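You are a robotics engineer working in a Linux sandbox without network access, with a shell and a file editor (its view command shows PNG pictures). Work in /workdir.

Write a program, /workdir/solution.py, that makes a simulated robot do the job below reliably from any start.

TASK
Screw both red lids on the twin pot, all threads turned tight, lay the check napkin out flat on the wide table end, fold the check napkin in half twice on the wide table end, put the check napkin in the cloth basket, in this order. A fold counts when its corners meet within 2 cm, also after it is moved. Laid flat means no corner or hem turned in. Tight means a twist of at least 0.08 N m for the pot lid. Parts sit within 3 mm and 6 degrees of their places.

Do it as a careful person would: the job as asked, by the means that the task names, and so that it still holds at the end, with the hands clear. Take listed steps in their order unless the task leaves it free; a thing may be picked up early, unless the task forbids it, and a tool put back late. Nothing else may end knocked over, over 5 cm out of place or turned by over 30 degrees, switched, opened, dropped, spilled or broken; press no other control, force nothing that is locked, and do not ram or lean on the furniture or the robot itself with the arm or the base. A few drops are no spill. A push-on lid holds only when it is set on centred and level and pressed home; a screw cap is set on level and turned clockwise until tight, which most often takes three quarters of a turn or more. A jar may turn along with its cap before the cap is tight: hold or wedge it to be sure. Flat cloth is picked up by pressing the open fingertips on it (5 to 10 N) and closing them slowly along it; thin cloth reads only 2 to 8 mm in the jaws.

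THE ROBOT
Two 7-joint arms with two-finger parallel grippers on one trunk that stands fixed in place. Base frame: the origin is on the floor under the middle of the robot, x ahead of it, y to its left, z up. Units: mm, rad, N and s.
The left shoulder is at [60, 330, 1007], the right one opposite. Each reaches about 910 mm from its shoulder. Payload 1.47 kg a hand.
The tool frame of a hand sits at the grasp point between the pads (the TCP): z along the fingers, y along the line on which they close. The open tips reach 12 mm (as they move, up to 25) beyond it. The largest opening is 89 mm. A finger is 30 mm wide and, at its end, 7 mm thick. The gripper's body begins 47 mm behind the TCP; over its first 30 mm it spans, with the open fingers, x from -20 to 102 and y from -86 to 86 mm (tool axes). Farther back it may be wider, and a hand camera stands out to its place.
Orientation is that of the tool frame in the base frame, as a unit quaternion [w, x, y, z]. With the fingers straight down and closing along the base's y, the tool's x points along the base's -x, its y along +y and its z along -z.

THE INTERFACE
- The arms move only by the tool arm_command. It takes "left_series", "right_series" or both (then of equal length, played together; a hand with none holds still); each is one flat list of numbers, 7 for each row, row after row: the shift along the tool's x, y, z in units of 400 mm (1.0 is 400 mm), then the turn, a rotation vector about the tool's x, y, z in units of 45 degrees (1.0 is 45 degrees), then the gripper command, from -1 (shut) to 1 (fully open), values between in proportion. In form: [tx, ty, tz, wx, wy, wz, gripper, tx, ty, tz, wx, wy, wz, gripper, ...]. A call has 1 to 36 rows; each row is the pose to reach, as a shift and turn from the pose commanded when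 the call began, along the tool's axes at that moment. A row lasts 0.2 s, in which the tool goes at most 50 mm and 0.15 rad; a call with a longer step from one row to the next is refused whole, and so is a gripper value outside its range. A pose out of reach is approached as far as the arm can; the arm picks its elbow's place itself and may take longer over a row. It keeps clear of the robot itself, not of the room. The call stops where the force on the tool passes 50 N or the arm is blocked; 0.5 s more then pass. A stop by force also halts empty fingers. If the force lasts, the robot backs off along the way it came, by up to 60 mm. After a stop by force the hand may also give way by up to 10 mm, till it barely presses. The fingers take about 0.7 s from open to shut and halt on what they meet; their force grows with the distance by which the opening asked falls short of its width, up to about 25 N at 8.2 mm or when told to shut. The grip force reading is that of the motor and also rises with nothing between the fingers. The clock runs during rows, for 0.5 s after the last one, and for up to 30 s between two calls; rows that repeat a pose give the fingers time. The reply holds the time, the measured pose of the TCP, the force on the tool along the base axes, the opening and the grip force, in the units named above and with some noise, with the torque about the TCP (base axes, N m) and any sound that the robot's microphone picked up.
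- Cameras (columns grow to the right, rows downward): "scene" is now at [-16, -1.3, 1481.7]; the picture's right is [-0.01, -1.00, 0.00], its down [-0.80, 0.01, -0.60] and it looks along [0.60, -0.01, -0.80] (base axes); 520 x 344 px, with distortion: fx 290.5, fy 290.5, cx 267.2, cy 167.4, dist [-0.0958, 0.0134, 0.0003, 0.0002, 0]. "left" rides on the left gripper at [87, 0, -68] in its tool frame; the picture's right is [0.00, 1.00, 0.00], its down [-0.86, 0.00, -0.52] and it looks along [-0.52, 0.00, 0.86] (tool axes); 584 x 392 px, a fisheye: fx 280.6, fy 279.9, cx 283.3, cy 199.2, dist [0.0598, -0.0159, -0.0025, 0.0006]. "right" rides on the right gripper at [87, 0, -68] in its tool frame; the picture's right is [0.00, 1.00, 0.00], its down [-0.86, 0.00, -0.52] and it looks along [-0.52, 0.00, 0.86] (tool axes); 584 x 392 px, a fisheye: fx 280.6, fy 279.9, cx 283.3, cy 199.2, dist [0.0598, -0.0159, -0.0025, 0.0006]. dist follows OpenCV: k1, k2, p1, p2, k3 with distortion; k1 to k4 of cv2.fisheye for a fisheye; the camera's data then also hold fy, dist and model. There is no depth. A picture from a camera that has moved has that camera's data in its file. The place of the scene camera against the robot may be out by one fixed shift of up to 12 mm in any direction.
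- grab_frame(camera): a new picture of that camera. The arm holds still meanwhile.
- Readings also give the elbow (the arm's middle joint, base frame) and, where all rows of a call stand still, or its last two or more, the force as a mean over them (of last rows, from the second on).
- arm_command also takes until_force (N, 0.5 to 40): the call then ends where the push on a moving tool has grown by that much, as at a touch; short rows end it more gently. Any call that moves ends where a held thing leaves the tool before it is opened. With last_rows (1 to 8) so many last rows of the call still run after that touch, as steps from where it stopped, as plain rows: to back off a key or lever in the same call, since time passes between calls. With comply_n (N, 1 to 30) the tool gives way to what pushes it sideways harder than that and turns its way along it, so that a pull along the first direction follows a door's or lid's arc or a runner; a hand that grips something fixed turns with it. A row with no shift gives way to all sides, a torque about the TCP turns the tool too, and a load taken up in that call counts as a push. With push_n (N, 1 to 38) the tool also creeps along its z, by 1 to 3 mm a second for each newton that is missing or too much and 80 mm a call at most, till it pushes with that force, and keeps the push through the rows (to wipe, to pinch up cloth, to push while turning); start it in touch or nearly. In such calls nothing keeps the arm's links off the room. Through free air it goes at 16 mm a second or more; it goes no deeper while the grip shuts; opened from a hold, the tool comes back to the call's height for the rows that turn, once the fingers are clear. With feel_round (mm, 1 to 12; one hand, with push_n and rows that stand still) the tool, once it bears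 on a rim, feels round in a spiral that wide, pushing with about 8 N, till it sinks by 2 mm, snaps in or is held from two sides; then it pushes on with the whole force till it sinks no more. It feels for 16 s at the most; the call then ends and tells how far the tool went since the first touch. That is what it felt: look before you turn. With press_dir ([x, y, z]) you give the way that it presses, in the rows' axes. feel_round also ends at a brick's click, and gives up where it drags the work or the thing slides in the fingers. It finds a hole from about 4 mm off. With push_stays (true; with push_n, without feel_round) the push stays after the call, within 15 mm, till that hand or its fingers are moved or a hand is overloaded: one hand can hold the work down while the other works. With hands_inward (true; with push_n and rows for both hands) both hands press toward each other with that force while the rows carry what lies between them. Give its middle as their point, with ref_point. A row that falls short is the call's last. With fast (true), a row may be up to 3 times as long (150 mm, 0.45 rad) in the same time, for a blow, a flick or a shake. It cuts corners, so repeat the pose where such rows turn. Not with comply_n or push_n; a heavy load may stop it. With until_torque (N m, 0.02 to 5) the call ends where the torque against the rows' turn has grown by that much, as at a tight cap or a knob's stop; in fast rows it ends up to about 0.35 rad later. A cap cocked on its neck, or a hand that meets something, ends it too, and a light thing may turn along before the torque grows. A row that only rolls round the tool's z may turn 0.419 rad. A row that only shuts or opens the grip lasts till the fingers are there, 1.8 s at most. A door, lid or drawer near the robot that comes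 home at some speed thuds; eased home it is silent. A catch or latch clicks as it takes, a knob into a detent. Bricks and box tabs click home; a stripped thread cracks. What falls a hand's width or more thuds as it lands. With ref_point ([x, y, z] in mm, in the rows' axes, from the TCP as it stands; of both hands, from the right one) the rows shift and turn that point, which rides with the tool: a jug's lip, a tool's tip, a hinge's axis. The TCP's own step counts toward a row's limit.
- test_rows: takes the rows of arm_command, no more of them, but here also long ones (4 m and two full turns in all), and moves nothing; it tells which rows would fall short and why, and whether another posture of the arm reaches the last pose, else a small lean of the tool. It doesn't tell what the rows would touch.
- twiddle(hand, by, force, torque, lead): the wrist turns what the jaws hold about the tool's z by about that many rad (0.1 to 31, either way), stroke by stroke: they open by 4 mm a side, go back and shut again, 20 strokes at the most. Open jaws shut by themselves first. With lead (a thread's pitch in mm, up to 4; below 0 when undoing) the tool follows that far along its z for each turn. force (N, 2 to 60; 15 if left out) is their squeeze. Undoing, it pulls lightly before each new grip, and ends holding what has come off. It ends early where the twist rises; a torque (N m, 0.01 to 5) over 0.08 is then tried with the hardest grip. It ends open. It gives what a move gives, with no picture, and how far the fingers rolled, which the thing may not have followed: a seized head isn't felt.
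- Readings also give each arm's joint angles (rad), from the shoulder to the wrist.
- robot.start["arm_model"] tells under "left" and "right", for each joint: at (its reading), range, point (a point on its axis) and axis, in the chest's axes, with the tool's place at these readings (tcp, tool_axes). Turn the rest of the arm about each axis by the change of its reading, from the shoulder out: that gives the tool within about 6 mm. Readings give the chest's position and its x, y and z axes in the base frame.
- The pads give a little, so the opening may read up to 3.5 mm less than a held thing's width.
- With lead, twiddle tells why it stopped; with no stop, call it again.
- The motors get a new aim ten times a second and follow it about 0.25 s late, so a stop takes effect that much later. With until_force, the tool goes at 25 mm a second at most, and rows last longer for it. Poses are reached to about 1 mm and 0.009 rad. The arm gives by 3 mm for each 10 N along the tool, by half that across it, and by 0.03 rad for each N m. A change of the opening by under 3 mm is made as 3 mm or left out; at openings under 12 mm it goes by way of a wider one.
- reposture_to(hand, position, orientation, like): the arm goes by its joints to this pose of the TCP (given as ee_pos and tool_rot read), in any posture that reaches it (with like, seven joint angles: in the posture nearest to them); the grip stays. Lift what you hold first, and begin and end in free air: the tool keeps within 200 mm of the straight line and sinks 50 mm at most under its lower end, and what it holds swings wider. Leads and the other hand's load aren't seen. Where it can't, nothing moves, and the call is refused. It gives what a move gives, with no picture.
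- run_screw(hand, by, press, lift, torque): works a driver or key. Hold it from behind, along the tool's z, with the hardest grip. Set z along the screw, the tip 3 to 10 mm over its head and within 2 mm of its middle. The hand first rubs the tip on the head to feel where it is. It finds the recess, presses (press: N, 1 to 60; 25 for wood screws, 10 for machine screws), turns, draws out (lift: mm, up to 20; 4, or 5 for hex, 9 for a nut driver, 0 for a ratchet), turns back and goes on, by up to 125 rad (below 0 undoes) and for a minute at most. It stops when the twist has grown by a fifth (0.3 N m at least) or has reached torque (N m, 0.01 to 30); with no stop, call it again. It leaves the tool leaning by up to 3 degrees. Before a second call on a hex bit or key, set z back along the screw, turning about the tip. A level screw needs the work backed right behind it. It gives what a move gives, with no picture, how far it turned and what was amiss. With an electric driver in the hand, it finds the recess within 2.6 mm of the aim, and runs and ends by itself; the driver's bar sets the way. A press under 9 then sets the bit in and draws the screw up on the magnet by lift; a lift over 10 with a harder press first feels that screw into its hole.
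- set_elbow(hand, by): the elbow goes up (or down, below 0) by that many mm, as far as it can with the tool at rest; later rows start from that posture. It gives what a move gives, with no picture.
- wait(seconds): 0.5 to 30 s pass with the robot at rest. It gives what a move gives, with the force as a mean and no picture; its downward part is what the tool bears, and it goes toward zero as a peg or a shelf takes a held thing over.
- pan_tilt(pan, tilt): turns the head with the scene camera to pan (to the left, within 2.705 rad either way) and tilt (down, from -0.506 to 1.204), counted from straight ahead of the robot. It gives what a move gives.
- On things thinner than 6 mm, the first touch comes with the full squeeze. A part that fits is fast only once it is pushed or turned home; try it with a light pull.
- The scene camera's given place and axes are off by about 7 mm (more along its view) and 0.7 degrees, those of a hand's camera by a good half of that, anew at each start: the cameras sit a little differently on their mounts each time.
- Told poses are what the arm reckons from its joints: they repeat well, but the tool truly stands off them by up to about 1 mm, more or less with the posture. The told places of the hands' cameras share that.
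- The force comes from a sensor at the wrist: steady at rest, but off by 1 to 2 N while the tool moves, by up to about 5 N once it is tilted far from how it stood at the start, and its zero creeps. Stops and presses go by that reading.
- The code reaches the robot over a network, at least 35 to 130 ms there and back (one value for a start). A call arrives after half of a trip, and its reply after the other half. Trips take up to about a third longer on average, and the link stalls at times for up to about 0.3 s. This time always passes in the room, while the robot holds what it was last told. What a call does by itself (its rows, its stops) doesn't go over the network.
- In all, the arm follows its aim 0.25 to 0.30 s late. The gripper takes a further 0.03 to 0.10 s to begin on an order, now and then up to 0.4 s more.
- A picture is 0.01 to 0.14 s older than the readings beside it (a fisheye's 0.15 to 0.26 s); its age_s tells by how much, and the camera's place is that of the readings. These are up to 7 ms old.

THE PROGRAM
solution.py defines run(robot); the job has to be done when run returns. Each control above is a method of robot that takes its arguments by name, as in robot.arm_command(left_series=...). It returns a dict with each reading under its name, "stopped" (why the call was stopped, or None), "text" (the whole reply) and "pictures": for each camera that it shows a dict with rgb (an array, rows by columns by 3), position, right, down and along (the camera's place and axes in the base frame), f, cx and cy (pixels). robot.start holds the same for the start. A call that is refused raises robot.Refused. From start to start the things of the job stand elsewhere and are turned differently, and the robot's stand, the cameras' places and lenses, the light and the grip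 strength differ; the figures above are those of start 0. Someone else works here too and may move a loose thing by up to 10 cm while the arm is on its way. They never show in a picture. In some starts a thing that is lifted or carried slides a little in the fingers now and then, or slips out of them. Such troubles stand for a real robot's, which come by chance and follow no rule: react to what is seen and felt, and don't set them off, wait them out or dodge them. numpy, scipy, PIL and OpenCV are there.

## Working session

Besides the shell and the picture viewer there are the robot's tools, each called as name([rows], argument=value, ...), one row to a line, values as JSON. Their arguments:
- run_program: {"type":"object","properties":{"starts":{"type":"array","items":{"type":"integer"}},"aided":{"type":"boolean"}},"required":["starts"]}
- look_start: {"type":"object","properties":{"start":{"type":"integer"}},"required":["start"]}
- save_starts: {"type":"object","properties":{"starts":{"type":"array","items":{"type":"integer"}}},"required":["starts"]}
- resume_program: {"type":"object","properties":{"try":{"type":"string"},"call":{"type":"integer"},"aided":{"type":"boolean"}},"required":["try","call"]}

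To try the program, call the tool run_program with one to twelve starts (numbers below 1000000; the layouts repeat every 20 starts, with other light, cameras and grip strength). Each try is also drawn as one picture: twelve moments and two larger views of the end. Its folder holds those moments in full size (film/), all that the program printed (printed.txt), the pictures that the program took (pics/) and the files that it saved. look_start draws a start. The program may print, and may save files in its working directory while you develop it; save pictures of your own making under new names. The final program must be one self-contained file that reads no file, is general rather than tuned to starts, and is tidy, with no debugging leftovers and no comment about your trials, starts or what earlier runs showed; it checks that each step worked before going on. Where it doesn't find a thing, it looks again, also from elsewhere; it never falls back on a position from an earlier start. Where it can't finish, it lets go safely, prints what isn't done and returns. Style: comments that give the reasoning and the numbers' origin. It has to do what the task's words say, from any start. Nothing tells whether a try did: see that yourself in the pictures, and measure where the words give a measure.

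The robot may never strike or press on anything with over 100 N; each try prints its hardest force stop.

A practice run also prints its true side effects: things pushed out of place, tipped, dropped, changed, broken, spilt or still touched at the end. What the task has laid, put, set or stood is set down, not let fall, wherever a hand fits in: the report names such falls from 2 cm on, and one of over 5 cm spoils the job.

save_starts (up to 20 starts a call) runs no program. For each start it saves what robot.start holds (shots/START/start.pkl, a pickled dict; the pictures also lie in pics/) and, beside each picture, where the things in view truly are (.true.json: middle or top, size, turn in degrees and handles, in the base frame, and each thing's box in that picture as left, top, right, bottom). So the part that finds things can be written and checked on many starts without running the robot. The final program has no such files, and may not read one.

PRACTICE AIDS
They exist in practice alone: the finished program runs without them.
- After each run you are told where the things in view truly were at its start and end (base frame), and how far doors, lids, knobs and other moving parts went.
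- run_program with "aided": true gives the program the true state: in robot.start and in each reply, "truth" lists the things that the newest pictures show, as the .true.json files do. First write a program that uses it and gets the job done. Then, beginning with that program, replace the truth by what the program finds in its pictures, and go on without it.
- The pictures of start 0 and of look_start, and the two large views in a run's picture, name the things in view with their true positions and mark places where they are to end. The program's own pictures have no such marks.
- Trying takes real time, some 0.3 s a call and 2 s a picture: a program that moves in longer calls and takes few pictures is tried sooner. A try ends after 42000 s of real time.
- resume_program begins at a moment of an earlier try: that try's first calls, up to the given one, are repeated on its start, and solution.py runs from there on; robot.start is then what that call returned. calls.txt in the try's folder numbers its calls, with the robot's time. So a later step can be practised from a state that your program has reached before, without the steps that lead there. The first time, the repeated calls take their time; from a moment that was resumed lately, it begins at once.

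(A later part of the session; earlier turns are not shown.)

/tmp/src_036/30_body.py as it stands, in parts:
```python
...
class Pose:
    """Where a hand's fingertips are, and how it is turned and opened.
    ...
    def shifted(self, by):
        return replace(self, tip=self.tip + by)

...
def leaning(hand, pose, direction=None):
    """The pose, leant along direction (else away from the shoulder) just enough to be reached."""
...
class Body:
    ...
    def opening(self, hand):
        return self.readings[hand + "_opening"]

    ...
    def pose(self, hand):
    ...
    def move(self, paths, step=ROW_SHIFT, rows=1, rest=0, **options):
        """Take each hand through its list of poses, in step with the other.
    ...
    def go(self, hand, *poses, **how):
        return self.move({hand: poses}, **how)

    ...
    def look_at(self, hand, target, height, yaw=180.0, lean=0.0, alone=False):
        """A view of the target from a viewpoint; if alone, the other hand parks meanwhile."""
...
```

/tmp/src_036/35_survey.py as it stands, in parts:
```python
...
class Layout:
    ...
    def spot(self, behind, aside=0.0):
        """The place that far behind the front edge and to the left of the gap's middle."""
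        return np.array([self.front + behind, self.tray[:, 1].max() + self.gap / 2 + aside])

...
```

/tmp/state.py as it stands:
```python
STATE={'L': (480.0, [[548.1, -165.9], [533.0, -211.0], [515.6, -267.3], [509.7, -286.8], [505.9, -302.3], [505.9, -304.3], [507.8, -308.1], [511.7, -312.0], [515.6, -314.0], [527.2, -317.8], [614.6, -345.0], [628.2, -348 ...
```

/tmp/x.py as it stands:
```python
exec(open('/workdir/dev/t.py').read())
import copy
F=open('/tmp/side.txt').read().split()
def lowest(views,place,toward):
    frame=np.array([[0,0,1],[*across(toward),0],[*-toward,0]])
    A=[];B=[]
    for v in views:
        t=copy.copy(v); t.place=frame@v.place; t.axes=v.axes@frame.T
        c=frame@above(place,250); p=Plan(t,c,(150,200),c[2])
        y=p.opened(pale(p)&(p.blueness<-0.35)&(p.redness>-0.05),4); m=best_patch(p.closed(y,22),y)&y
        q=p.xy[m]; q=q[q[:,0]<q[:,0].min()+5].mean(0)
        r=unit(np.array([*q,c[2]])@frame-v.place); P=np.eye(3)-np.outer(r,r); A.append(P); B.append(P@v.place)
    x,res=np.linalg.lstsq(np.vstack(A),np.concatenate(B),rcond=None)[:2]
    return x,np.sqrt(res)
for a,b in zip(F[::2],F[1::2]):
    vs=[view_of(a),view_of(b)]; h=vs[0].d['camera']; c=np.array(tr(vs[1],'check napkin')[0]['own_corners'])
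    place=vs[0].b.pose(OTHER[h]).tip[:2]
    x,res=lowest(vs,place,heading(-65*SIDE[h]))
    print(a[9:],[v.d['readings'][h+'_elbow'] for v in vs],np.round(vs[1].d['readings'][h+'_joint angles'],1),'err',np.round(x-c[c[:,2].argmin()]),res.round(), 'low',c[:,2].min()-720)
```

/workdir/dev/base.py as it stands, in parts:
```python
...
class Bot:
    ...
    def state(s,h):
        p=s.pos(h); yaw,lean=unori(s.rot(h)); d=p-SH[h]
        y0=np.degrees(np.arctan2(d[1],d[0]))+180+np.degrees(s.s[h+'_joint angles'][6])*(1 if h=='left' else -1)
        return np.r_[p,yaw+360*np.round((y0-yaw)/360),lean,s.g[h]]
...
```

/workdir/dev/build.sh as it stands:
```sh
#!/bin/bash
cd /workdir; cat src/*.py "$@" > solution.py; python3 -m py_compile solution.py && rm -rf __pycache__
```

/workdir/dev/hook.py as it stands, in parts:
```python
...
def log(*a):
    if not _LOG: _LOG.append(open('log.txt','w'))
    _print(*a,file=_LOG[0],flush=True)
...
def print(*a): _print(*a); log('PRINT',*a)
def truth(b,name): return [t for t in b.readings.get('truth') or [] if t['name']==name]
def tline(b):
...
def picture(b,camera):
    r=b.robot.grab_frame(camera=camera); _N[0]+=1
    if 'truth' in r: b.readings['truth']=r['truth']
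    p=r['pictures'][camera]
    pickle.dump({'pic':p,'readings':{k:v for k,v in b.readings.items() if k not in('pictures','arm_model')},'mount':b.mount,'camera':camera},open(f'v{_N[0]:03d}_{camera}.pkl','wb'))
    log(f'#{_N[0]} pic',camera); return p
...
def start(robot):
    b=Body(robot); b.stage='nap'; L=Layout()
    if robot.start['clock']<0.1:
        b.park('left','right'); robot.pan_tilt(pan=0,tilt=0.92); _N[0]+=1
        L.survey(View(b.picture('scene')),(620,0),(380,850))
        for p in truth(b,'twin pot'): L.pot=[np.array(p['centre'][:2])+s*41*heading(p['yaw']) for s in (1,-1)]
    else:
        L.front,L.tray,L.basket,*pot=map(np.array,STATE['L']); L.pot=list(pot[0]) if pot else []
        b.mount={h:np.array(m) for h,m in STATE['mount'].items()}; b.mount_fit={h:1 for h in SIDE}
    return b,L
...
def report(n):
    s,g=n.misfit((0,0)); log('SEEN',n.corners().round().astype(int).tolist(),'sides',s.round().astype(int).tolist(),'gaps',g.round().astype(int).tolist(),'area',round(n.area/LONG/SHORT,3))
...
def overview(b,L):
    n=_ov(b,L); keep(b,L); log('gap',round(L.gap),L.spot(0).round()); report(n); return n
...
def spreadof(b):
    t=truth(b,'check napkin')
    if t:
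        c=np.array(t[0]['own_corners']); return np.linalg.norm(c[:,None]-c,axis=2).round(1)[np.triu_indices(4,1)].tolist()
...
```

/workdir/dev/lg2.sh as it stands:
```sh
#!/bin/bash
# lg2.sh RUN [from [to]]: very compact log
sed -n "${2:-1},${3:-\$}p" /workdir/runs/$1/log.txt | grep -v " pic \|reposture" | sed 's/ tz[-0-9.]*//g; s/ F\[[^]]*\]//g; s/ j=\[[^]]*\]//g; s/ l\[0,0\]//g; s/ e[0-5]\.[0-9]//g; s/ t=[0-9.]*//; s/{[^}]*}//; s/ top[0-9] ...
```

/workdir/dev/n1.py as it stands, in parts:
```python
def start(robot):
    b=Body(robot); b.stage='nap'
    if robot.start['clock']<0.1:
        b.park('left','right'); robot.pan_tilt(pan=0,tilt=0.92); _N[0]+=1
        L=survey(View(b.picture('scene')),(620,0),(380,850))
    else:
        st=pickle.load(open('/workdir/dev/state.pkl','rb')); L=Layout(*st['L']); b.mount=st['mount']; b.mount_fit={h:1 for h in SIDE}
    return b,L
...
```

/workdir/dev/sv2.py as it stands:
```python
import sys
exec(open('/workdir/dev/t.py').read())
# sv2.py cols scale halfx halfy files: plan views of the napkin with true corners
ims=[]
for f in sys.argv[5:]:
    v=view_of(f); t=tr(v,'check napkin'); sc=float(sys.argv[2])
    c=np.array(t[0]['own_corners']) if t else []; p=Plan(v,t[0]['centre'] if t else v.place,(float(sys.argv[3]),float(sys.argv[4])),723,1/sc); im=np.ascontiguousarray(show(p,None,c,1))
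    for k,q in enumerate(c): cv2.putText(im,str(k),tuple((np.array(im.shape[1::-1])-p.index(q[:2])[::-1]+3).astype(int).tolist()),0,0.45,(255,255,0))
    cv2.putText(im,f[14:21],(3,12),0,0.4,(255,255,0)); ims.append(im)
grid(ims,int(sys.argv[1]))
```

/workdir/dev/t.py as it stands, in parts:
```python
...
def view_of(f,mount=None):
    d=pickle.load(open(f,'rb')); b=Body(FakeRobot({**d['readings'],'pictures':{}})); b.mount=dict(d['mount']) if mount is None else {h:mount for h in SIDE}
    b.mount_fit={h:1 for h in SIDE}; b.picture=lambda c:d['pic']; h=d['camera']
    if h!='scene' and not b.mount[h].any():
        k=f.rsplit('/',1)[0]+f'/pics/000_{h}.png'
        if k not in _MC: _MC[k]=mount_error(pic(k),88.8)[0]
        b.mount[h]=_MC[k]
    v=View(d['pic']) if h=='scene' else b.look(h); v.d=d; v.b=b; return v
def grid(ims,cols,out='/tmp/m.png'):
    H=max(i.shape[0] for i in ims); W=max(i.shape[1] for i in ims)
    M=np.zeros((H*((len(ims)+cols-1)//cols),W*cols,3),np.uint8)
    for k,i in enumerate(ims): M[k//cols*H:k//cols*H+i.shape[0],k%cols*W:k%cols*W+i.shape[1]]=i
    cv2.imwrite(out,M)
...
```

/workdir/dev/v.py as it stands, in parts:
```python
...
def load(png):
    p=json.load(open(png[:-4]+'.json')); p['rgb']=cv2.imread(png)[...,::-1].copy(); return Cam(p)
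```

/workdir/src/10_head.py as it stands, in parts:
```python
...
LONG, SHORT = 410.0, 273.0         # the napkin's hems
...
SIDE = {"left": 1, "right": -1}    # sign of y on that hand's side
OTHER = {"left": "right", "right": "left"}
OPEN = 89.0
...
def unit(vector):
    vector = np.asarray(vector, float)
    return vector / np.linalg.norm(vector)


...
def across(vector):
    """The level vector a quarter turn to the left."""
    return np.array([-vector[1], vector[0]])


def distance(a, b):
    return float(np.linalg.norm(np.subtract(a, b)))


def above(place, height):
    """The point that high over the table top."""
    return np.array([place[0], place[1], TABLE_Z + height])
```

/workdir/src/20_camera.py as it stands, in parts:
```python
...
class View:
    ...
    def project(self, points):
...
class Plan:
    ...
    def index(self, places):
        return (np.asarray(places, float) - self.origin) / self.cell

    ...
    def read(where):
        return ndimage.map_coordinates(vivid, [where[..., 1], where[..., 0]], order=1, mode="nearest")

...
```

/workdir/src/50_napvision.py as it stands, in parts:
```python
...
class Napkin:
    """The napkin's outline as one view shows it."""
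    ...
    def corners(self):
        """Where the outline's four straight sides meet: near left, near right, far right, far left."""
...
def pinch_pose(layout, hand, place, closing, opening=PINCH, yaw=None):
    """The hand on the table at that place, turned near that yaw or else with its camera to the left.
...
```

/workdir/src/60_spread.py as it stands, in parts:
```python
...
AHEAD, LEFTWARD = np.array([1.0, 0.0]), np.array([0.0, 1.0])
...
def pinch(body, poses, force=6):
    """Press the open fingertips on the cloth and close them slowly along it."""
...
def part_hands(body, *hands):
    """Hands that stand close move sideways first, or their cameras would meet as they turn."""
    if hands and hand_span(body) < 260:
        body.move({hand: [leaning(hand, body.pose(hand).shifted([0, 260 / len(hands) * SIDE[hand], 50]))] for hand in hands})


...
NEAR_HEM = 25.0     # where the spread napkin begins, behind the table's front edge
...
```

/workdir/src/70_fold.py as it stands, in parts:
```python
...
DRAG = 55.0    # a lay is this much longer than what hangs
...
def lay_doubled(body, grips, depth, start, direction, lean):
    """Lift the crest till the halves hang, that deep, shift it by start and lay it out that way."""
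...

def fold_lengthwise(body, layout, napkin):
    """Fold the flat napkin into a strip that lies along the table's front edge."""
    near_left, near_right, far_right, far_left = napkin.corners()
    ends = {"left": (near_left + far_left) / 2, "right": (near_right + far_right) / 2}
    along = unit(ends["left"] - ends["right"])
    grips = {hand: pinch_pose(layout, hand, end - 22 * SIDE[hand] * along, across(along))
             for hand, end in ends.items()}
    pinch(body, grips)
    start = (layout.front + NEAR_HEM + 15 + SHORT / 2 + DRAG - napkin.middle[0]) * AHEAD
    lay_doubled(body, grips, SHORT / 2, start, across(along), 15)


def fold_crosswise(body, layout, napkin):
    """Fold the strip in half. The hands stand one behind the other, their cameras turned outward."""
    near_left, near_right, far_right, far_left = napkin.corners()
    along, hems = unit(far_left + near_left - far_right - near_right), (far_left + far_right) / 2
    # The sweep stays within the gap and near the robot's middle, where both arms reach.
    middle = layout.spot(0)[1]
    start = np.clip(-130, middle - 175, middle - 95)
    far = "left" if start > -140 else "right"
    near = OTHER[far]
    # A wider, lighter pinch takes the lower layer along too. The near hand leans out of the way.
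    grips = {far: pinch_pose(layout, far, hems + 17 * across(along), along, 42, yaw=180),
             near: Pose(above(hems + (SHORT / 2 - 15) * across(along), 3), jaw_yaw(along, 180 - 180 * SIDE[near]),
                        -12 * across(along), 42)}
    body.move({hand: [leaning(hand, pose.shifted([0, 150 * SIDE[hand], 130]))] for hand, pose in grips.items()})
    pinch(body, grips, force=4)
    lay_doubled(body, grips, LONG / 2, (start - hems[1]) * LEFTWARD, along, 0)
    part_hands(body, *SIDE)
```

```bash
cd /workdir; cat > dev/rb.sh <<'E'
#!/bin/bash
# rb.sh 'RUNGLOB' dev/x.py : build for resumes of those runs (state picked by the chest's axes)
cd /workdir; python3 - "$1" > /tmp/state.py <<'P'
import pickle,glob,sys,numpy as np
S=[]
for r in sorted(sum((glob.glob('runs/'+g) for g in sys.argv[1].split()),[])):
    try: s=pickle.load(open(r+'/state.pkl','rb'))
    except OSError: continue
    d=pickle.load(open(sorted(glob.glob(r+'/v*.pkl'))[0],'rb'))['readings']; p=pickle.load(open(sorted(glob.glob(r+'/v*.pkl'))[0],'rb'))
    S.append({'n':int(r.split('start')[1]),'key':[*d['chest position'],*(1000*np.ravel(d['chest axes'])).tolist()],'L':(float(s['L'][0]),*[np.round(x,1).tolist() for x in s['L'][1:]]),'mount':{h:np.array(m).tolist() for h,m in s['mount'].items()}})
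print('STATES='+repr(S))
print([(s['n'],s['key'][:6]) for s in S],file=sys.stderr)
P
shift; dev/build.sh dev/hook.py /tmp/state.py "$@"
E
python3 - <<'E'
import re
s=open('/workdir/dev/hook.py').read()
s=s.replace("        L.front,L.tray,L.basket,*pot=map","        key=[*robot.start['chest position'],*(1000*np.ravel(robot.start['chest axes']))]; STATE=min(STATES,key=lambda s:distance(s['key'],key)); b.n=STATE['n']; log('STATE',b.n)\n        L.front,L.tray,L.basket,*pot=map")
open('/workdir/dev/hook.py','w').write(s)
s=open('/workdir/src/70_fold.py').read()
i=s.index('def fold_lengthwise')
s=s[:i]+'''def fold_crosswise(body, layout, napkin):
    """Fold the flat napkin so that its short hems meet, with the crease on the left."""
    near_left, near_right, far_right, far_left = napkin.corners()
    near_end, far_end = (near_left + near_right) / 2, (far_left + far_right) / 2
    inward = unit(far_end - near_end)
    far = "left" if far_end[1] > 0 else "right"
    grips = {far: pinch_pose(layout, far, far_end - 22 * inward, across(inward), yaw=180)}
    # The near hand leans alike, or the far one's wrist would meet it.
    grips[OTHER[far]] = replace(grips[far], tip=grips[far].tip + [*near_end - far_end + 44 * inward, 0])
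    pinch(body, grips)
    start = layout.spot(NEAR_HEM - 5, -130 + 35 * SIDE[far]) - near_end
    lay_doubled(body, grips, LONG / 2, start, across(inward), 0)


def fold_lengthwise(body, layout, napkin, opening=42, force=4):
    """Fold the doubled napkin so that its long hems meet, with the crease near."""
    near_left, near_right, far_right, far_left = napkin.corners()
    ends = {"left": (near_left + far_left) / 2, "right": (near_right + far_right) / 2}
    along = unit(ends["left"] - ends["right"])
    grips = {hand: pinch_pose(layout, hand, end - 20 * SIDE[hand] * along, across(along), opening, 180 + 90 * SIDE[hand])
             for hand, end in ends.items()}
    body.move({hand: [leaning(hand, pose.shifted([0, 100 * SIDE[hand], 130]))] for hand, pose in grips.items()})
    pinch(body, grips, force)
    start = (layout.front + NEAR_HEM + 15 + SHORT / 2 + DRAG - napkin.middle[0]) * AHEAD
    lay_doubled(body, grips, SHORT / 2, start, across(along), 15)
    part_hands(body, *SIDE)
'''
open('/workdir/src/70_fold.py','w').write(s)
E
cat > dev/k1.py <<'E'
def side_look(b,L,c,h=330):
    v=b.look_at('right',above(c,0),h,yaw=90,lean=12,alone=True); n=Napkin(v,c,(220,260)); report(n); return n
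def run(robot):
    b,L=start(robot)
    try:
        n=overview(b,L)
        fold_crosswise(b,L,n); part_hands(b,*SIDE); n=side_look(b,L,L.spot(160,27)); print('fold1',spreadof(b))
        op,f={33:(42,4),23:(54,3),45:(54,3),41:(42,4)}[b.n]
        fold_lengthwise(b,L,n,op,f); n=side_look(b,L,L.spot(110,27),260); print('fold2',spreadof(b))
    except Setback as e: print('SETBACK',e)
    print(b.readings['clock'],round(_time.time()-_T0))
E
dev/rb.sh '038*' dev/k1.py; for s in 33:46 23:46 45:59 41:105; do sed -n "$((${s#*:}-1)),$((${s#*:}+1))p" runs/038_start${s%:*}/calls.txt | cut -c1-100; done; nproc
```

```text
45 121.0 s arm_command
46 121.0 s grab_frame
47 125.8 s arm_command
45 117.8 s arm_command
46 117.9 s grab_frame
47 122.7 s arm_command
58 157.3 s arm_command
59 157.4 s grab_frame
60 161.9 s arm_command
104 277.2 s arm_command
105 277.3 s grab_frame
106 282.0 s arm_command
2
[(20, [-0.0, 0.1, 1007.1, 1000.0, 0.0, 0.0]), (23, [-0.3, -0.2, 1007.0, 1000.0, 0.0, 0.1]), (31, [0.0, -0.1, 1007.1, 1000.0, 0.1, 0.0]), (33, [0.1, -0.1, 1006.9, 1000.0, 0.0, 0.0]), (36, [-0.1, -0.0, 1007.0, 1000.0, 0.0, 0.0]), (41, [-0.1, 0.2, 1007.0, 1000.0, 0.0, 0.0]), (42, [0.0, -0.1, 1007.0, 1000.0, 0.0, 0.0]), (45, [-0.1, -0.0, 1007.1, 1000.0, 0.0, 0.0])]
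```

```bash
cd /workdir; cat > dev/rb.sh <<'E'
#!/bin/bash
# rb.sh 'RUN:CALL RUN:CALL' dev/x.py : build for resumes of those runs (state picked by the clock)
cd /workdir; python3 - "$1" > /tmp/state.py <<'P'
import pickle,glob,sys,numpy as np
S=[]
for a in sys.argv[1].split():
    r,c=a.split(':'); r='runs/'+r; s=pickle.load(open(r+'/state.pkl','rb'))
    t=[float(l.split()[1]) for l in open(r+'/calls.txt') if l.split()[0]==c][0]
    S.append({'n':int(r.split('start')[1]),'key':t,'L':(float(s['L'][0]),*[np.round(x,1).tolist() for x in s['L'][1:]]),'mount':{h:np.array(m).tolist() for h,m in s['mount'].items()}})
print('STATES='+repr(S))
print([(s['n'],s['key']) for s in S],file=sys.stderr)
P
shift; dev/build.sh dev/hook.py /tmp/state.py "$@"
E
python3 - <<'E'
s=open('/workdir/dev/hook.py').read()
s=s.replace("key=[*robot.start['chest position'],*(1000*np.ravel(robot.start['chest axes']))];","key=robot.start['clock'];")
open('/workdir/dev/hook.py','w').write(s)
E
dev/rb.sh '038_start33:45 038_start23:45 038_start45:58 038_start41:104' dev/k1.py
```

```text
[(33, 121.0), (23, 117.8), (45, 157.3), (41, 277.2)]
```

resume_program(try="038_start33", call=45, aided=true)

```text
start 33: the program ran to its end; ended at 182 s after 24 calls; force stops 0; side effects: none; picture: runs/039_start33/film.png
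truly, at the start (base frame, mm): twin pot middle [536.0, -323.0, 759.0], turned -87.0 degrees; pot lid middle [429.0, -284.0, 731.0], turned -87.0 degrees; pot lid middle [434.0, -374.0, 731.0], turned -87.0 degrees; check napkin middle [531.0, 20.0, 739.0], its own corners [[468.0, 74.0, 724.0], [510.0, -60.0, 731.0], [483.0, -91.0, 738.0], [575.0, 94.0, 721.0]], 30% lying open; wide table end top [515.0, 0.0, 720.0], turned 90.0 degrees; cloth basket top [476.0, 331.0, 724.0], turned -88.0 degrees; cloth basket middle [476.0, 331.0, 737.0], turned -88.0 degrees; pot tray middle [481.0, -326.0, 726.0], turned -87.0 degrees
truly, at the end (base frame, mm): twin pot middle [536.0, -323.0, 759.0], turned -87.0 degrees; pot lid middle [429.0, -284.0, 731.0], turned -87.0 degrees; pot lid middle [434.0, -374.0, 731.0], turned -87.0 degrees; check napkin middle [428.0, 15.0, 728.0], its own corners [[462.0, 1.0, 720.0], [487.0, -107.0, 721.0], [474.0, -114.0, 721.0], [529.0, 23.0, 734.0]], 30% lying open; wide table end top [515.0, 0.0, 720.0], turned 90.0 degrees; cloth basket top [476.0, 331.0, 724.0], turned -88.0 degrees; cloth basket middle [476.0, 331.0, 737.0], turned -88.0 degrees; pastry brush middle [645.0, 540.0, 726.0], turned -94.0 degrees; pot tray middle [481.0, -326.0, 726.0], turned -87.0 degrees; wide bowl middle [862.0, 124.0, 761.0], turned 90.0 degrees
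fold1 [11.0, 260.7, 260.2, 269.2, 269.4, 39.1]
fold2 [110.9, 115.6, 71.9, 14.8, 137.2, 148.2]
182.1 907
```

resume_program(try="038_start23", call=45, aided=true)

```text
start 23: the program ran to its end; ended at 181 s after 23 calls; force stops 0; side effects: none; picture: runs/040_start23/film.png
truly, at the start (base frame, mm): twin pot middle [687.0, -292.0, 759.0], turned -94.0 degrees; pot lid middle [586.0, -240.0, 731.0], turned -94.0 degrees; pot lid middle [579.0, -330.0, 731.0], turned -94.0 degrees; check napkin middle [681.0, 21.0, 739.0], its own corners [[618.0, 74.0, 724.0], [660.0, -60.0, 731.0], [633.0, -90.0, 738.0], [725.0, 94.0, 721.0]], 30% lying open; wide table end top [665.0, 0.0, 720.0], turned 90.0 degrees; cloth basket top [609.0, 397.0, 724.0], turned -94.0 degrees; cloth basket middle [609.0, 397.0, 737.0], turned -94.0 degrees; dish cloth middle [581.0, -601.0, 723.0], its own corners [[644.0, -657.0, 721.0], [645.0, -650.0, 723.0], [642.0, -650.0, 724.0], [639.0, -655.0, 725.0]], 27% lying open; food container middle [760.0, -590.0, 746.0], turned 94.0 degrees
truly, at the end (base frame, mm): twin pot middle [687.0, -292.0, 759.0], turned -94.0 degrees; pot lid middle [586.0, -240.0, 731.0], turned -94.0 degrees; pot lid middle [579.0, -330.0, 731.0], turned -94.0 degrees; check napkin middle [595.0, 142.0, 727.0], its own corners [[580.0, 124.0, 721.0], [626.0, 11.0, 721.0], [641.0, 25.0, 721.0], [717.0, 142.0, 729.0]], 34% lying open; wide table end top [665.0, 0.0, 720.0], turned 90.0 degrees; cloth basket top [609.0, 397.0, 724.0], turned -94.0 degrees; cloth basket middle [609.0, 397.0, 737.0], turned -94.0 degrees; pot tray middle [632.0, -288.0, 726.0], turned -94.0 degrees
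fold1 [15.5, 286.3, 271.2, 272.3, 257.0, 16.6]
fold2 [122.0, 116.3, 138.4, 20.5, 159.7, 139.7]
180.4 1242
```

```bash
cd /workdir; ls -ld --time-style=full-iso runs/039* runs/04*
```

```text
drwxr-xr-x 4 agent agent 4096 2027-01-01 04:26:25.290100408 +0000 runs/039_start33
drwxr-xr-x 4 agent agent 4096 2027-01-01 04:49:31.070038174 +0000 runs/040_start23
```

```bash
cd /workdir; dev/lg2.sh 039_start33; dev/lg2.sh 040_start23; ls runs/039_start33 runs/040_start23
```

```text
STATE 33
#1 R[397,-13,302] y180 l[20,0] op88.4 L[351,440,240] y180 op88.7 | [[351,187,721],[352,-214,725],[621,-227,721],[621,183,721]] o0.97
gap 446 [332. -16.]
SEEN [[357, 194], [359, -213], [631, -223], [628, 191]] sides [408, 272, 414, 270] gaps [4, 0, 11, 4] area 1.002
>> fold_crosswise
#3 R[608,-14,6] y179 op31.7 L[381,-9,2] y179 op32.0 
#4 R[609,-14,1] y179 op1.3 L[382,-10,1] y179 op2.0 | [[353,177,721],[355,-202,725],[624,-210,721],[623,172,721]] o0.92
#5 R[607,-15,5] y179 op1.3 L[381,-8,6] y179 op2.0 | [[353,177,721],[354,-200,725],[622,-209,721],[624,171,721]] o0.91
#6 R[600,-186,214] y179 op1.3 L[374,-182,213] y179 op2.0 | [[349,-165,741],[340,-170,745],[598,-197,721],[612,-167,746]] o0.08
#7 R[608,73,7] y179 op1.3 L[379,79,7] y179 op2.0 | [[351,-105,721],[342,-110,725],[611,-135,721],[612,-96,723]] o0.5
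#8 R[608,73,6] y179 op16.0 L[379,79,7] y179 op16.0 | [[351,-105,721],[342,-110,725],[611,-135,721],[611,-96,724]] o0.5
#9 R[608,98,86] y179 op16.0 L[380,105,86] y179 op16.0 | [[351,-105,721],[342,-110,725],[610,-135,721],[611,-96,724]] o0.51
#10 L[380,235,136] y179 op16.0 R[608,-32,138] y179 op16.0 
#11 R[492,36,219] y90 l[0,-12] op88.4 L[350,439,239] y180 op88.7 
SEEN [[361, 92], [345, -116], [624, -136], [630, 76]] sides [209, 280, 212, 269] gaps [0, 4, 12, 11] area 0.516
PRINT fold1 [11.0, 260.7, 260.2, 269.2, 269.4, 39.1]
>> fold_lengthwise
#13 L[495,166,131] y267 op41.6 R[486,-206,130] y87 op41.9 
#14 L[494,63,5] y267 op41.6 R[486,-106,6] y87 op41.9 | [[351,-105,721],[342,-110,725],[610,-135,721],[612,-96,724]] o0.51
#15 L[495,62,2] y267 op2.3 R[486,-105,2] y87 op10.1 | [[366,-104,721],[358,-106,725],[595,-131,721],[595,-91,723]] o0.44
#16 L[495,62,7] y267 op2.3 R[486,-106,7] y87 op10.1 | [[367,-104,721],[358,-106,725],[594,-130,721],[595,-91,724]] o0.44
#17 L[569,64,145] y267 op2.3 R[560,-106,145] y87 op10.1 | [[501,-5,721],[557,-111,739],[570,-121,756],[569,-23,729]] o0.12
#18 L[378,75,10] y267 l[15,-1] op2.3 R[369,-96,9] y87 l[15,-1] op10.1 | [[469,-4,720],[488,-112,721],[478,-117,721],[537,14,735]] o0.27
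#19 L[377,75,9] y267 l[15,-1] op15.7 R[369,-97,9] y87 l[15,-1] op16.0 | [[469,-4,720],[488,-112,721],[477,-117,721],[537,14,734]] o0.28
#20 L[352,76,89] y267 l[15,-1] op15.7 R[343,-96,89] y87 l[15,-1] op16.0 | [[462,1,720],[487,-107,721],[474,-114,721],[529,23,734]] o0.3
#21 L[352,206,139] y267 l[15,-1] op15.7 R[343,-225,139] y87 l[15,-1] op16.0 
#22 R[442,44,150] y90 l[0,-12] op88.4 L[351,440,241] y180 op88.4 
SEEN [[342, 132], [350, -141], [484, -82], [517, 81]] sides [273, 147, 166, 183] gaps [29, 20, 0, 5] area 0.321
PRINT fold2 [110.9, 115.6, 71.9, 14.8, 137.2, 148.2]
PRINT 182.1 907
STATE 23
#1 R[549,36,302] y180 l[20,0] op88.9 L[350,440,240] y180 op88.6 | [[499,248,721],[496,-152,730],[768,-170,721],[766,234,721]] o0.98
gap 472 [484. 36.]
SEEN [[506, 247], [505, -155], [778, -171], [779, 243]] sides [402, 274, 414, 273] gaps [2, 1, 7, 7] area 1.001
>> fold_crosswise
#3 L[756,37,8] y178 l[14,0] op31.7 R[527,46,9] y178 l[14,0] op31.7 
#4 L[760,36,4] y178 l[14,0] op2.2 R[531,48,4] y178 l[14,0] e7.0 op2.2 | [[504,240,721],[497,-138,730],[769,-158,721],[774,222,721]] o0.92
#5 L[758,37,6] y178 l[14,0] e6.5 op2.2 R[529,45,6] y178 l[14,-1] e7.0 op2.2 | [[502,239,721],[497,-138,730],[769,-157,721],[774,222,721]] o0.91
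#6 L[756,-68,214] y178 l[32,0] op2.2 R[525,-60,214] y178 l[32,0] op2.2 | [[501,-19,743],[512,-71,746],[772,-49,747],[762,-59,748]] o0.08
#7 L[764,192,6] y178 l[14,-1] op2.2 R[537,200,6] y178 l[14,0] op2.2 | [[493,14,723],[507,10,729],[779,-1,725],[764,5,729]] o0.5
#8 L[764,192,6] y178 l[14,0] op15.8 R[537,200,6] y178 l[14,-1] op15.8 | [[493,13,723],[507,10,729],[779,-1,725],[764,5,729]] o0.5
#9 L[765,216,86] y178 l[14,0] op15.8 R[537,225,87] y178 l[14,-1] op15.8 | [[493,13,723],[507,10,729],[779,-1,725],[764,5,729]] o0.51
#10 L[766,347,136] y178 l[14,-1] op15.8 R[538,94,137] y178 l[14,0] op15.8 
#11 R[603,59,230] y90 l[10,-5] op88.9 L[350,440,241] y180 op88.9 
SEEN [[514, 211], [494, 2], [779, -6], [785, 203]] sides [210, 285, 209, 271] gaps [4, 8, 10, 2] area 0.522
PRINT fold1 [15.5, 286.3, 271.2, 272.3, 257.0, 16.6]
>> fold_lengthwise
#13 L[648,289,129] y266 op54.0 R[639,-82,131] y87 op54.4 
#14 L[648,184,5] y266 op54.0 R[637,18,5] y87 op54.4 
#15 L[648,185,2] y266 op6.1 R[638,19,2] y87 op10.8 | [[514,6,722],[530,5,730],[759,4,727],[745,10,729]] o0.44
#16 L[647,185,9] y266 op2.5 R[637,18,8] y87 op10.8 | [[513,9,722],[528,8,729],[761,8,726],[748,14,729]] o0.43
#17 L[721,186,145] y267 l[12,0] op2.5 R[710,18,145] y86 l[12,0] op10.8 | [[596,123,722],[693,7,754],[698,20,746],[726,131,729]] o0.18
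#18 L[532,198,15] y266 l[16,-1] e6.2 op2.9 R[519,29,10] y87 l[15,-1] op10.8 | [[580,124,721],[626,10,721],[642,24,721],[718,142,729]] o0.31
#19 L[533,197,16] y266 l[16,-1] op15.5 R[519,29,10] y87 l[15,-1] op15.5 | [[580,124,721],[626,11,721],[641,23,721],[717,142,729]] o0.32
#20 L[506,200,90] y266 l[15,-1] e6.4 op15.5 R[493,31,89] y87 l[15,-1] op15.5 | [[580,124,721],[626,11,721],[641,25,721],[717,142,729]] o0.34
#21 L[506,330,139] y266 l[15,-1] op15.5 R[493,-99,139] y86 l[15,-1] op15.5 
#22 R[577,82,157] y90 l[6,-7] op88.9 L[349,441,240] y180 op88.9 
SEEN [[523, 263], [484, -65], [666, 79], [671, 230]] sides [330, 232, 151, 151] gaps [27, 79, 1, 3] area 0.372
PRINT fold2 [122.0, 116.3, 138.4, 20.5, 159.7, 139.7]
PRINT 180.4 1242
runs/039_start33:
calls.txt
film
film.png
log.txt
pics
printed.txt
solution.py
state.pkl
v002_right.pkl
v012_right.pkl
v023_right.pkl

runs/040_start23:
calls.txt
film
film.png
log.txt
pics
printed.txt
solution.py
state.pkl
v002_right.pkl
v012_right.pkl
v023_right.pkl
```

```bash
cd /workdir; cat dev/raw.py; python3 -c "import mujoco" ; python3 dev/sv2.py 4 1.5 170 150 runs/039_start33/v012_right.pkl runs/039_start33/v023_right.pkl runs/040_start23/v012_right.pkl runs/040_start23/v023_right.pkl; ls runs/039_start33/film
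```

```text
import sys
exec(open('/workdir/dev/t.py').read())
# raw.py cols scale pkls: raw pictures with true corners
ims=[]
for f in sys.argv[3:]:
    v=view_of(f); t=tr(v,'check napkin'); sc=float(sys.argv[2]); im=np.ascontiguousarray(v.rgb[...,::-1])
    if t:
        for k,c in enumerate(t[0]['own_corners']):
            p=tuple(np.clip(v.project(c),-999,999).astype(int).tolist()); cv2.circle(im,p,3,(255,0,0),-1); cv2.putText(im,str(k),(p[0]+4,p[1]),0,0.5,(255,255,0))
    im=cv2.resize(im,None,fx=sc,fy=sc,interpolation=cv2.INTER_AREA); cv2.putText(im,f[9:],(3,12),0,0.4,(255,255,0)); ims.append(im)
grid(ims,int(sys.argv[1]))
00_0s.png
01_14s.png
02_28s.png
03_47s.png
04_62s.png
05_75s.png
06_88s.png
07_105s.png
08_121s.png
09_153s.png
10_172s.png
11_182s.png
```

View /tmp/m.png

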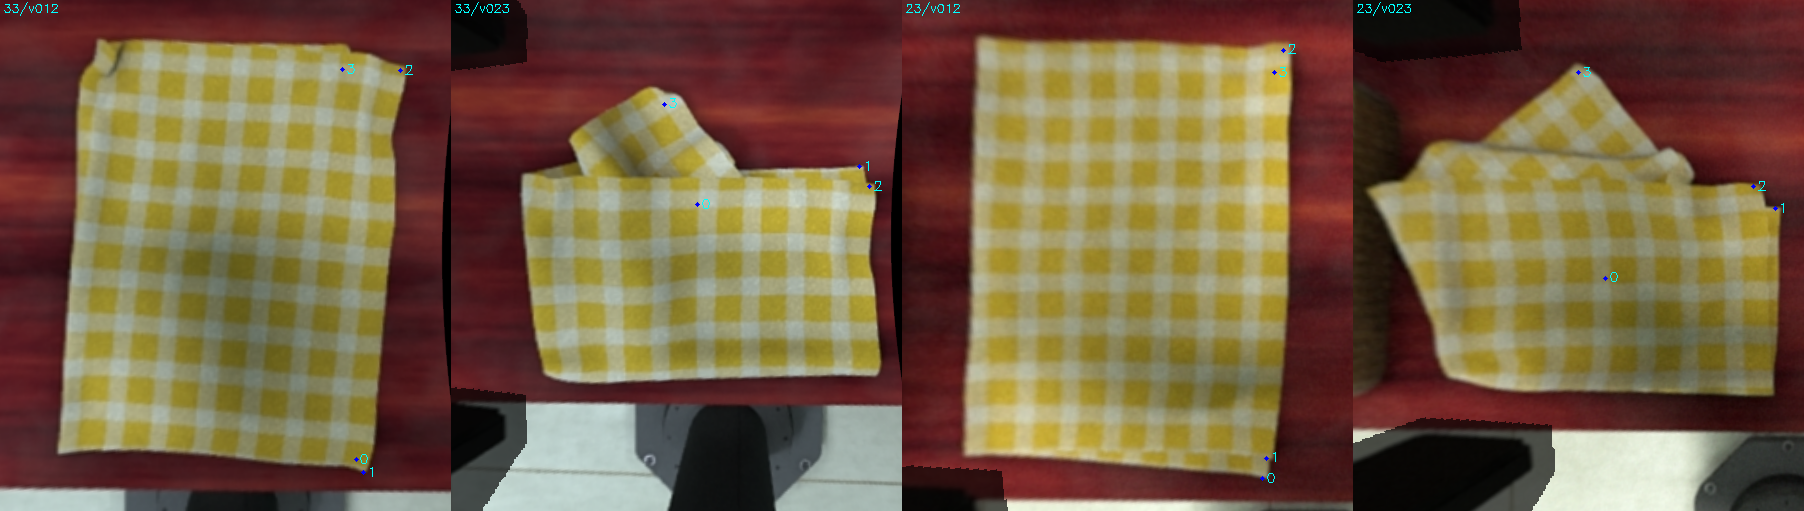

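```bash
cd /workdir; grep -n -B4 "^LOWEST" runs/038_start33/log.txt | grep pic | head; python3 - <<'E'
import pickle,cv2,numpy as np,glob,re
L=open('/workdir/runs/038_start33/log.txt').read().split('\n')
fs=[]
for i,l in enumerate(L):
    if l.startswith('LOWEST'):
        m=re.match(r'#(\d+) pic (\w+)',L[i-1]); fs.append(f'/workdir/runs/038_start33/v{int(m[1]):03d}_{m[2]}.pkl')
ims=[pickle.load(open(f,'rb'))['pic']['rgb'][:300,130:430,::-1] for f in fs[:2]]
cv2.imwrite('/tmp/m.png',cv2.resize(np.hstack(ims),None,fx=2.5,fy=2.5,interpolation=cv2.INTER_CUBIC))
E
```

```text
22-#15 pic left
24-#17 pic left
```

View /tmp/m.png

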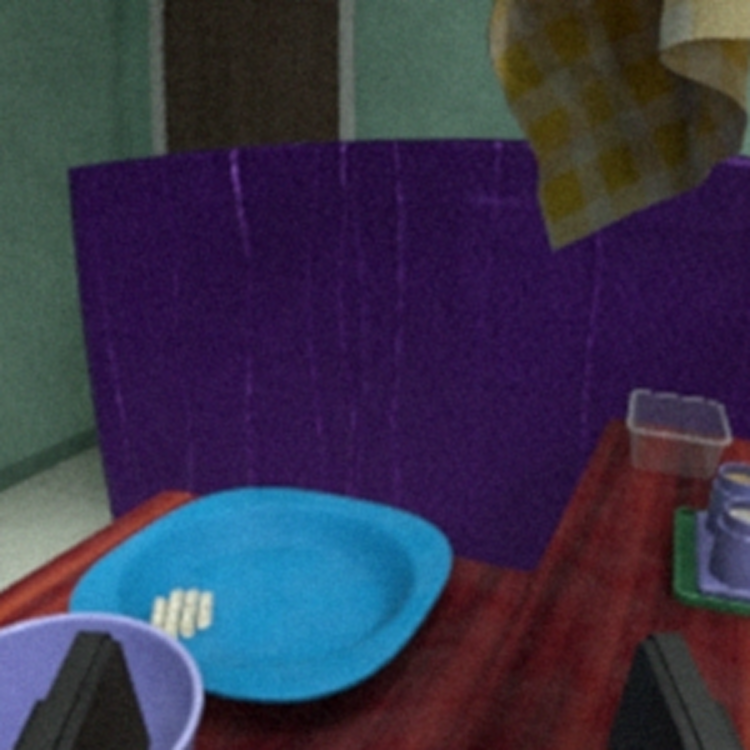

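```bash
cd /workdir; python3 - <<'E'
import sys,glob,re,json,numpy as np
np.set_printoptions(suppress=True,linewidth=200)
for r in sorted(glob.glob('runs/038*')+glob.glob('runs/039*')+glob.glob('runs/04*')):
    st=None;prev=None;L=open(r+'/log.txt').read().split('\n')
    for i,l in enumerate(L):
        if l.startswith('>>'): st=l[3:]
        if '| [[' in l:
            c=np.array(json.loads(re.search(r'\| (\[\[.*\]\])',l)[1]))
            if 'push_n' in l and st.startswith(('fold','put_in')):
                nx=L[i+1]
                print(r[5:],st[:10],re.findall(r' op([\d.]+)',pl),'->',re.findall(r' op([\d.]+)',l),re.findall(r' op([\d.]+)',nx),'z',re.findall(r'[LR]\[-?\d+,-?\d+,(-?\d+)\]',l),'top',int(re.search(r'top(\d+)',l)[1])-720,int(re.search(r'top(\d+)',nx)[1])-720,'mv',np.linalg.norm((c-prev)[:,:2],axis=1).round())
            prev=c;pl=l
E
grep -h "push_n" runs/02[2-6]*/log.txt | grep -o "op[0-9.]*\|push_n': [0-9]*\|top[0-9]*" | tr '\n' ' ' | cut -c1-1500
```

```text
038_start20 fold_lengt ['32.1', '32.3'] -> ['2.0', '2.0'] ['2.0', '2.0'] z ['1', '0'] top 19 19 mv [17. 22. 10. 13.]
038_start20 fold_cross ['42.4', '40.7'] -> ['2.0', '7.6'] ['2.0', '2.0'] z ['2', '4'] top 17 22 mv [11. 11. 16. 17.]
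038_start20 put_in_bas ['43.5'] -> ['2.0'] ['2.0'] z ['1'] top 29 32 mv [ 8. 14. 15.  8.]
038_start23 fold_lengt ['32.4', '32.4'] -> ['1.4', '1.1'] ['1.4', '1.1'] z ['1', '1'] top 14 16 mv [35. 16. 13.  8.]
038_start23 fold_cross ['42.1', '41.8'] -> ['8.6', '10.4'] ['8.6', '10.4'] z ['2', '4'] top 17 20 mv [19. 27. 18. 18.]
038_start23 put_in_bas ['44.3'] -> ['10.1'] ['9.7'] z ['2'] top 28 27 mv [ 6. 14. 16.  9.]
038_start31 fold_lengt ['31.6', '32.1'] -> ['1.6', '1.6'] ['1.6', '1.6'] z ['1', '1'] top 14 15 mv [20. 22.  9.  7.]
038_start31 fold_cross ['43.5', '41.6'] -> ['3.2', '2.4'] ['3.2', '2.4'] z ['2', '4'] top 27 30 mv [16. 16. 16. 27.]
038_start31 put_in_bas ['44.3'] -> ['2.4'] ['2.4'] z ['2'] top 29 36 mv [ 7.  9. 16.  9.]
038_start33 fold_lengt ['31.7', '32.0'] -> ['1.6', '1.6'] ['1.6', '1.6'] z ['1', '1'] top 12 17 mv [26. 21.  8.  4.]
038_start33 fold_cross ['41.6', '41.9'] -> ['3.2', '2.0'] ['3.2', '1.6'] z ['2', '4'] top 24 31 mv [17. 13. 16. 21.]
038_start33 put_in_bas ['43.9'] -> ['2.3'] ['2.3'] z ['2'] top 25 33 mv [12. 13. 22. 11.]
038_start41 fold_lengt ['31.6', '32.0'] -> ['2.0', '2.0'] ['2.0', '2.0'] z ['1', '1'] top 16 17 mv [20. 17. 13. 12.]
038_start41 fold_cross ['40.8', '42.0'] -> ['2.8', '2.0'] ['2.8', '2.0'] z ['3', '4'] top 20 25 mv [16. 16. 29. 17.]
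038_start42 fold_lengt ['31.4', '31.4'] -> ['1.9', '1.9'] ['1.9', '1.9'] z ['1', '1'] top 18 19 mv [21. 14. 12.  9.]
038_start42 fold_cross ['41.4', '42.2'] -> ['3.3', '3.0'] ['3.3', '3.0'] z ['1', '4'] top 22 27 mv [20. 20. 23. 20.]
038_start42 put_in_bas ['44.4'] -> ['2.2'] ['2.2'] z ['2'] top 30 39 mv [ 7. 24. 21.  7.]
038_start45 fold_lengt ['32.0', '31.7'] -> ['1.9', '1.9'] ['1.9', '1.9'] z ['1', '1'] top 14 18 mv [21. 19. 14.  8.]
038_start45 fold_cross ['43.5', '40.8'] -> ['10.4', '2.9'] ['10.4', '2.9'] z ['2', '4'] top 20 26 mv [21. 17. 18. 21.]
038_start45 put_in_bas ['44.0'] -> ['1.9'] ['1.9'] z ['2'] top 30 29 mv [11. 11. 42. 11.]
039_start33 fold_cross ['31.7', '32.0'] -> ['1.3', '2.0'] ['1.3', '2.0'] z ['1', '1'] top 16 19 mv [10. 12. 17. 11.]
039_start33 fold_lengt ['41.6', '41.9'] -> ['2.3', '10.1'] ['2.3', '10.1'] z ['2', '2'] top 19 23 mv [15. 16. 16. 18.]
040_start23 fold_cross ['31.7', '31.7'] -> ['2.2', '2.2'] ['2.2', '2.2'] z ['4', '4'] top 22 23 mv [ 9. 14. 12. 14.]
040_start23 fold_lengt ['54.0', '54.4'] -> ['6.1', '10.8'] ['2.5', '10.8'] z ['2', '2'] top 19 25 mv [22. 24. 21. 20.]
op32.6 push_n': 10 top746 op2.0 push_n': 10 top748 op10.5 push_n': 3 top745 op32.3 push_n': 3 top745 op2.7 push_n': 3 top745 op9.2 push_n': 3 top756 op56.1 push_n': 8 top756 op11.2 push_n': 8 top759 op10.5 push_n': 3 top760 op32.0 push_n': 8 top750 op5.4 push_n': 8 top top752 op8.2 op2.4 push_n': 4 top739 op3.1 op2.4 push_n': 4 top739 op5.1 op2.4 push_n': 4 top739 op8.8 op2.4 push_n': 4 top739 
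```

```bash
cd /workdir; cat runs/040_start23/calls.txt | sed -n '44,60p' | tr '\n' ';'; cat > dev/p1.py <<'E'
def run(robot):
    b,L=start(robot)
    try:
        view=Pose(above((455,125),58),360,(60,0),OPEN)
        b.go('right',Pose(above((470,0),180),300,(20,0),OPEN),view,rest=2)
        def snap(tag): log('SNAP',tag,b.opening('left')); b.picture('right')
        def close(to,f,rows=3): b.go('left',replace(b.pose('left'),opening=to),rows=rows,push_n=f,push_stays=True)
        for k,(ops,f) in enumerate([((42,),4),((32,),6),((42,),9),((42,),2),((32,58),5),((70,),5),((26,),4)]):
            y=(150,95)[k%2]; p=Pose(above((508+(y-95)*0.05+14,y),2),180,(0,0),ops[0])
            b.go('left',p.shifted([0,0,40]),p.shifted([0,0,4]),rows=2)
            b.go('left',b.pose('left'),rows=3,push_n=f,push_stays=True)
            if len(ops)>1:
                close(14,f); snap(k); q=b.pose('left'); b.go('left',q.shifted([0,0,6]),replace(q.shifted([0,0,6]),opening=ops[1]),replace(q.shifted([0,0,2]),opening=ops[1]),rows=2)
                b.go('left',b.pose('left'),rows=3,push_n=f,push_stays=True)
            else:
                close(ops[0]*0.65,f,2); snap(k)
            close(13,f); snap(k); close(0,f); snap(k)
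            q=b.pose('left'); b.go('left',q.shifted([0,0,12]),rows=3); snap(k)
            b.go('left',q,rows=2); b.go('left',b.pose('left'),replace(b.pose('left'),opening=ops[-1]+8),rows=4,push_n=4)
            b.go('left',b.pose('left').shifted([0,0,30]),rows=2); snap(k)
    except Setback as e: print('SETBACK',e)
    print(b.readings['clock'],round(_time.time()-_T0))
E
dev/rb.sh '040_start23:56' dev/p1.py
```

```text
44 113.9 s arm_command;45 117.8 s arm_command;46 119.3 s arm_command;47 119.4 s grab_frame;48 124.2 s arm_command;49 127.9 s arm_command;50 129.1 s arm_command;51 132.9 s arm_command;52 138.1 s arm_command;53 139.1 s arm_command;54 141.2 s arm_command;55 142.7 s arm_command;56 146.6 s arm_command;57 146.7 s grab_frame;58 150.6 s arm_command;59 153.4 s arm_command;60 162.2 s arm_command;[(23, 146.6)]
```

resume_program(try="040_start23", call=56, aided=true)

```text
start 23: the program ran to its end; ended at 281 s after 102 calls; force stops 0; side effects: none; picture: runs/041_start23/film.png
truly, at the start (base frame, mm): twin pot middle [687.0, -292.0, 759.0], turned -94.0 degrees; pot lid middle [586.0, -240.0, 731.0], turned -94.0 degrees; pot lid middle [579.0, -330.0, 731.0], turned -94.0 degrees; check napkin middle [681.0, 21.0, 739.0], its own corners [[618.0, 74.0, 724.0], [660.0, -60.0, 731.0], [633.0, -90.0, 738.0], [725.0, 94.0, 721.0]], 30% lying open; wide table end top [665.0, 0.0, 720.0], turned 90.0 degrees; cloth basket top [609.0, 397.0, 724.0], turned -94.0 degrees; cloth basket middle [609.0, 397.0, 737.0], turned -94.0 degrees; dish cloth middle [581.0, -601.0, 723.0], its own corners [[644.0, -657.0, 721.0], [645.0, -650.0, 723.0], [642.0, -650.0, 724.0], [639.0, -655.0, 725.0]], 27% lying open; food container middle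 [760.0, -590.0, 746.0], turned 94.0 degrees
truly, at the end (base frame, mm): twin pot middle [687.0, -292.0, 759.0], turned -94.0 degrees; pot lid middle [586.0, -240.0, 731.0], turned -94.0 degrees; pot lid middle [579.0, -330.0, 731.0], turned -94.0 degrees; check napkin middle [628.0, 107.0, 723.0], its own corners [[482.0, 21.0, 722.0], [494.0, 22.0, 730.0], [763.0, 3.0, 726.0], [749.0, 10.0, 729.0]], 49% lying open; wide table end top [665.0, 0.0, 720.0], turned 90.0 degrees; cloth basket top [609.0, 397.0, 724.0], turned -94.0 degrees; cloth basket middle [609.0, 397.0, 737.0], turned -94.0 degrees; bearing bridge middle [746.0, 53.0, 439.0], turned -90.0 degrees; mill drawer middle [805.0, 50.0, 451.0], turned 0.0 degrees; cap nut middle [752.0, -45.0, 439.0], turned -90.0 degrees
281.0 1495
```

```bash
cd /workdir; cat > dev/snap.py <<'E'
import sys,re
exec(open('/workdir/dev/t.py').read())
# snap.py RUN cols hand w h scale: crops round that hand's fingertips
r='runs/'+sys.argv[1]; L=open(r+'/log.txt').read().split('\n'); ims=[]; w,h,sc=int(sys.argv[4]),int(sys.argv[5]),float(sys.argv[6])
for i,l in enumerate(L):
    if l.startswith('SNAP'):
        m=re.match(r'#(\d+) pic (\w+)',L[i+1]); v=view_of(f'{r}/v{int(m[1]):03d}_{m[2]}.pkl')
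        u=v.project(above(v.b.pose(sys.argv[3]).tip,14)).astype(int)
        im=np.pad(v.rgb,((200,200),(200,200),(0,0)))[u[1]+200-h:u[1]+200+h,u[0]+200-w:u[0]+200+w,::-1]
        if v.axes[1][2]>0: im=im[::-1,::-1]
        im=cv2.resize((255*(im/255.)**0.7).astype(np.uint8),None,fx=sc,fy=sc,interpolation=cv2.INTER_CUBIC); cv2.putText(im,l[5:],(3,12),0,0.45,(255,255,0)); ims.append(im)
grid(ims,int(sys.argv[2]))
E
python3 dev/snap.py 041_start23 5 left 62 30 2.6; grep SNAP runs/041_start23/log.txt | tr '\n' ' '
```

```text
SNAP 0 25.9 SNAP 0 11.9 SNAP 0 4.0 SNAP 0 4.0 SNAP 0 50.0 SNAP 1 19.1 SNAP 1 12.2 SNAP 1 2.2 SNAP 1 2.2 SNAP 1 40.0 SNAP 2 25.9 SNAP 2 11.9 SNAP 2 10.8 SNAP 2 10.4 SNAP 2 49.7 SNAP 3 27.4 SNAP 3 11.5 SNAP 3 2.2 SNAP 3 2.2 SNAP 3 50.0 SNAP 4 11.9 SNAP 4 10.8 SNAP 4 6.1 SNAP 4 5.0 SNAP 4 65.9 SNAP 5 43.2 SNAP 5 13.7 SNAP 5 3.6 SNAP 5 3.6 SNAP 5 78.1 SNAP 6 15.5 SNAP 6 12.2 SNAP 6 2.2 SNAP 6 2.2 SNAP 6 34.6 
```

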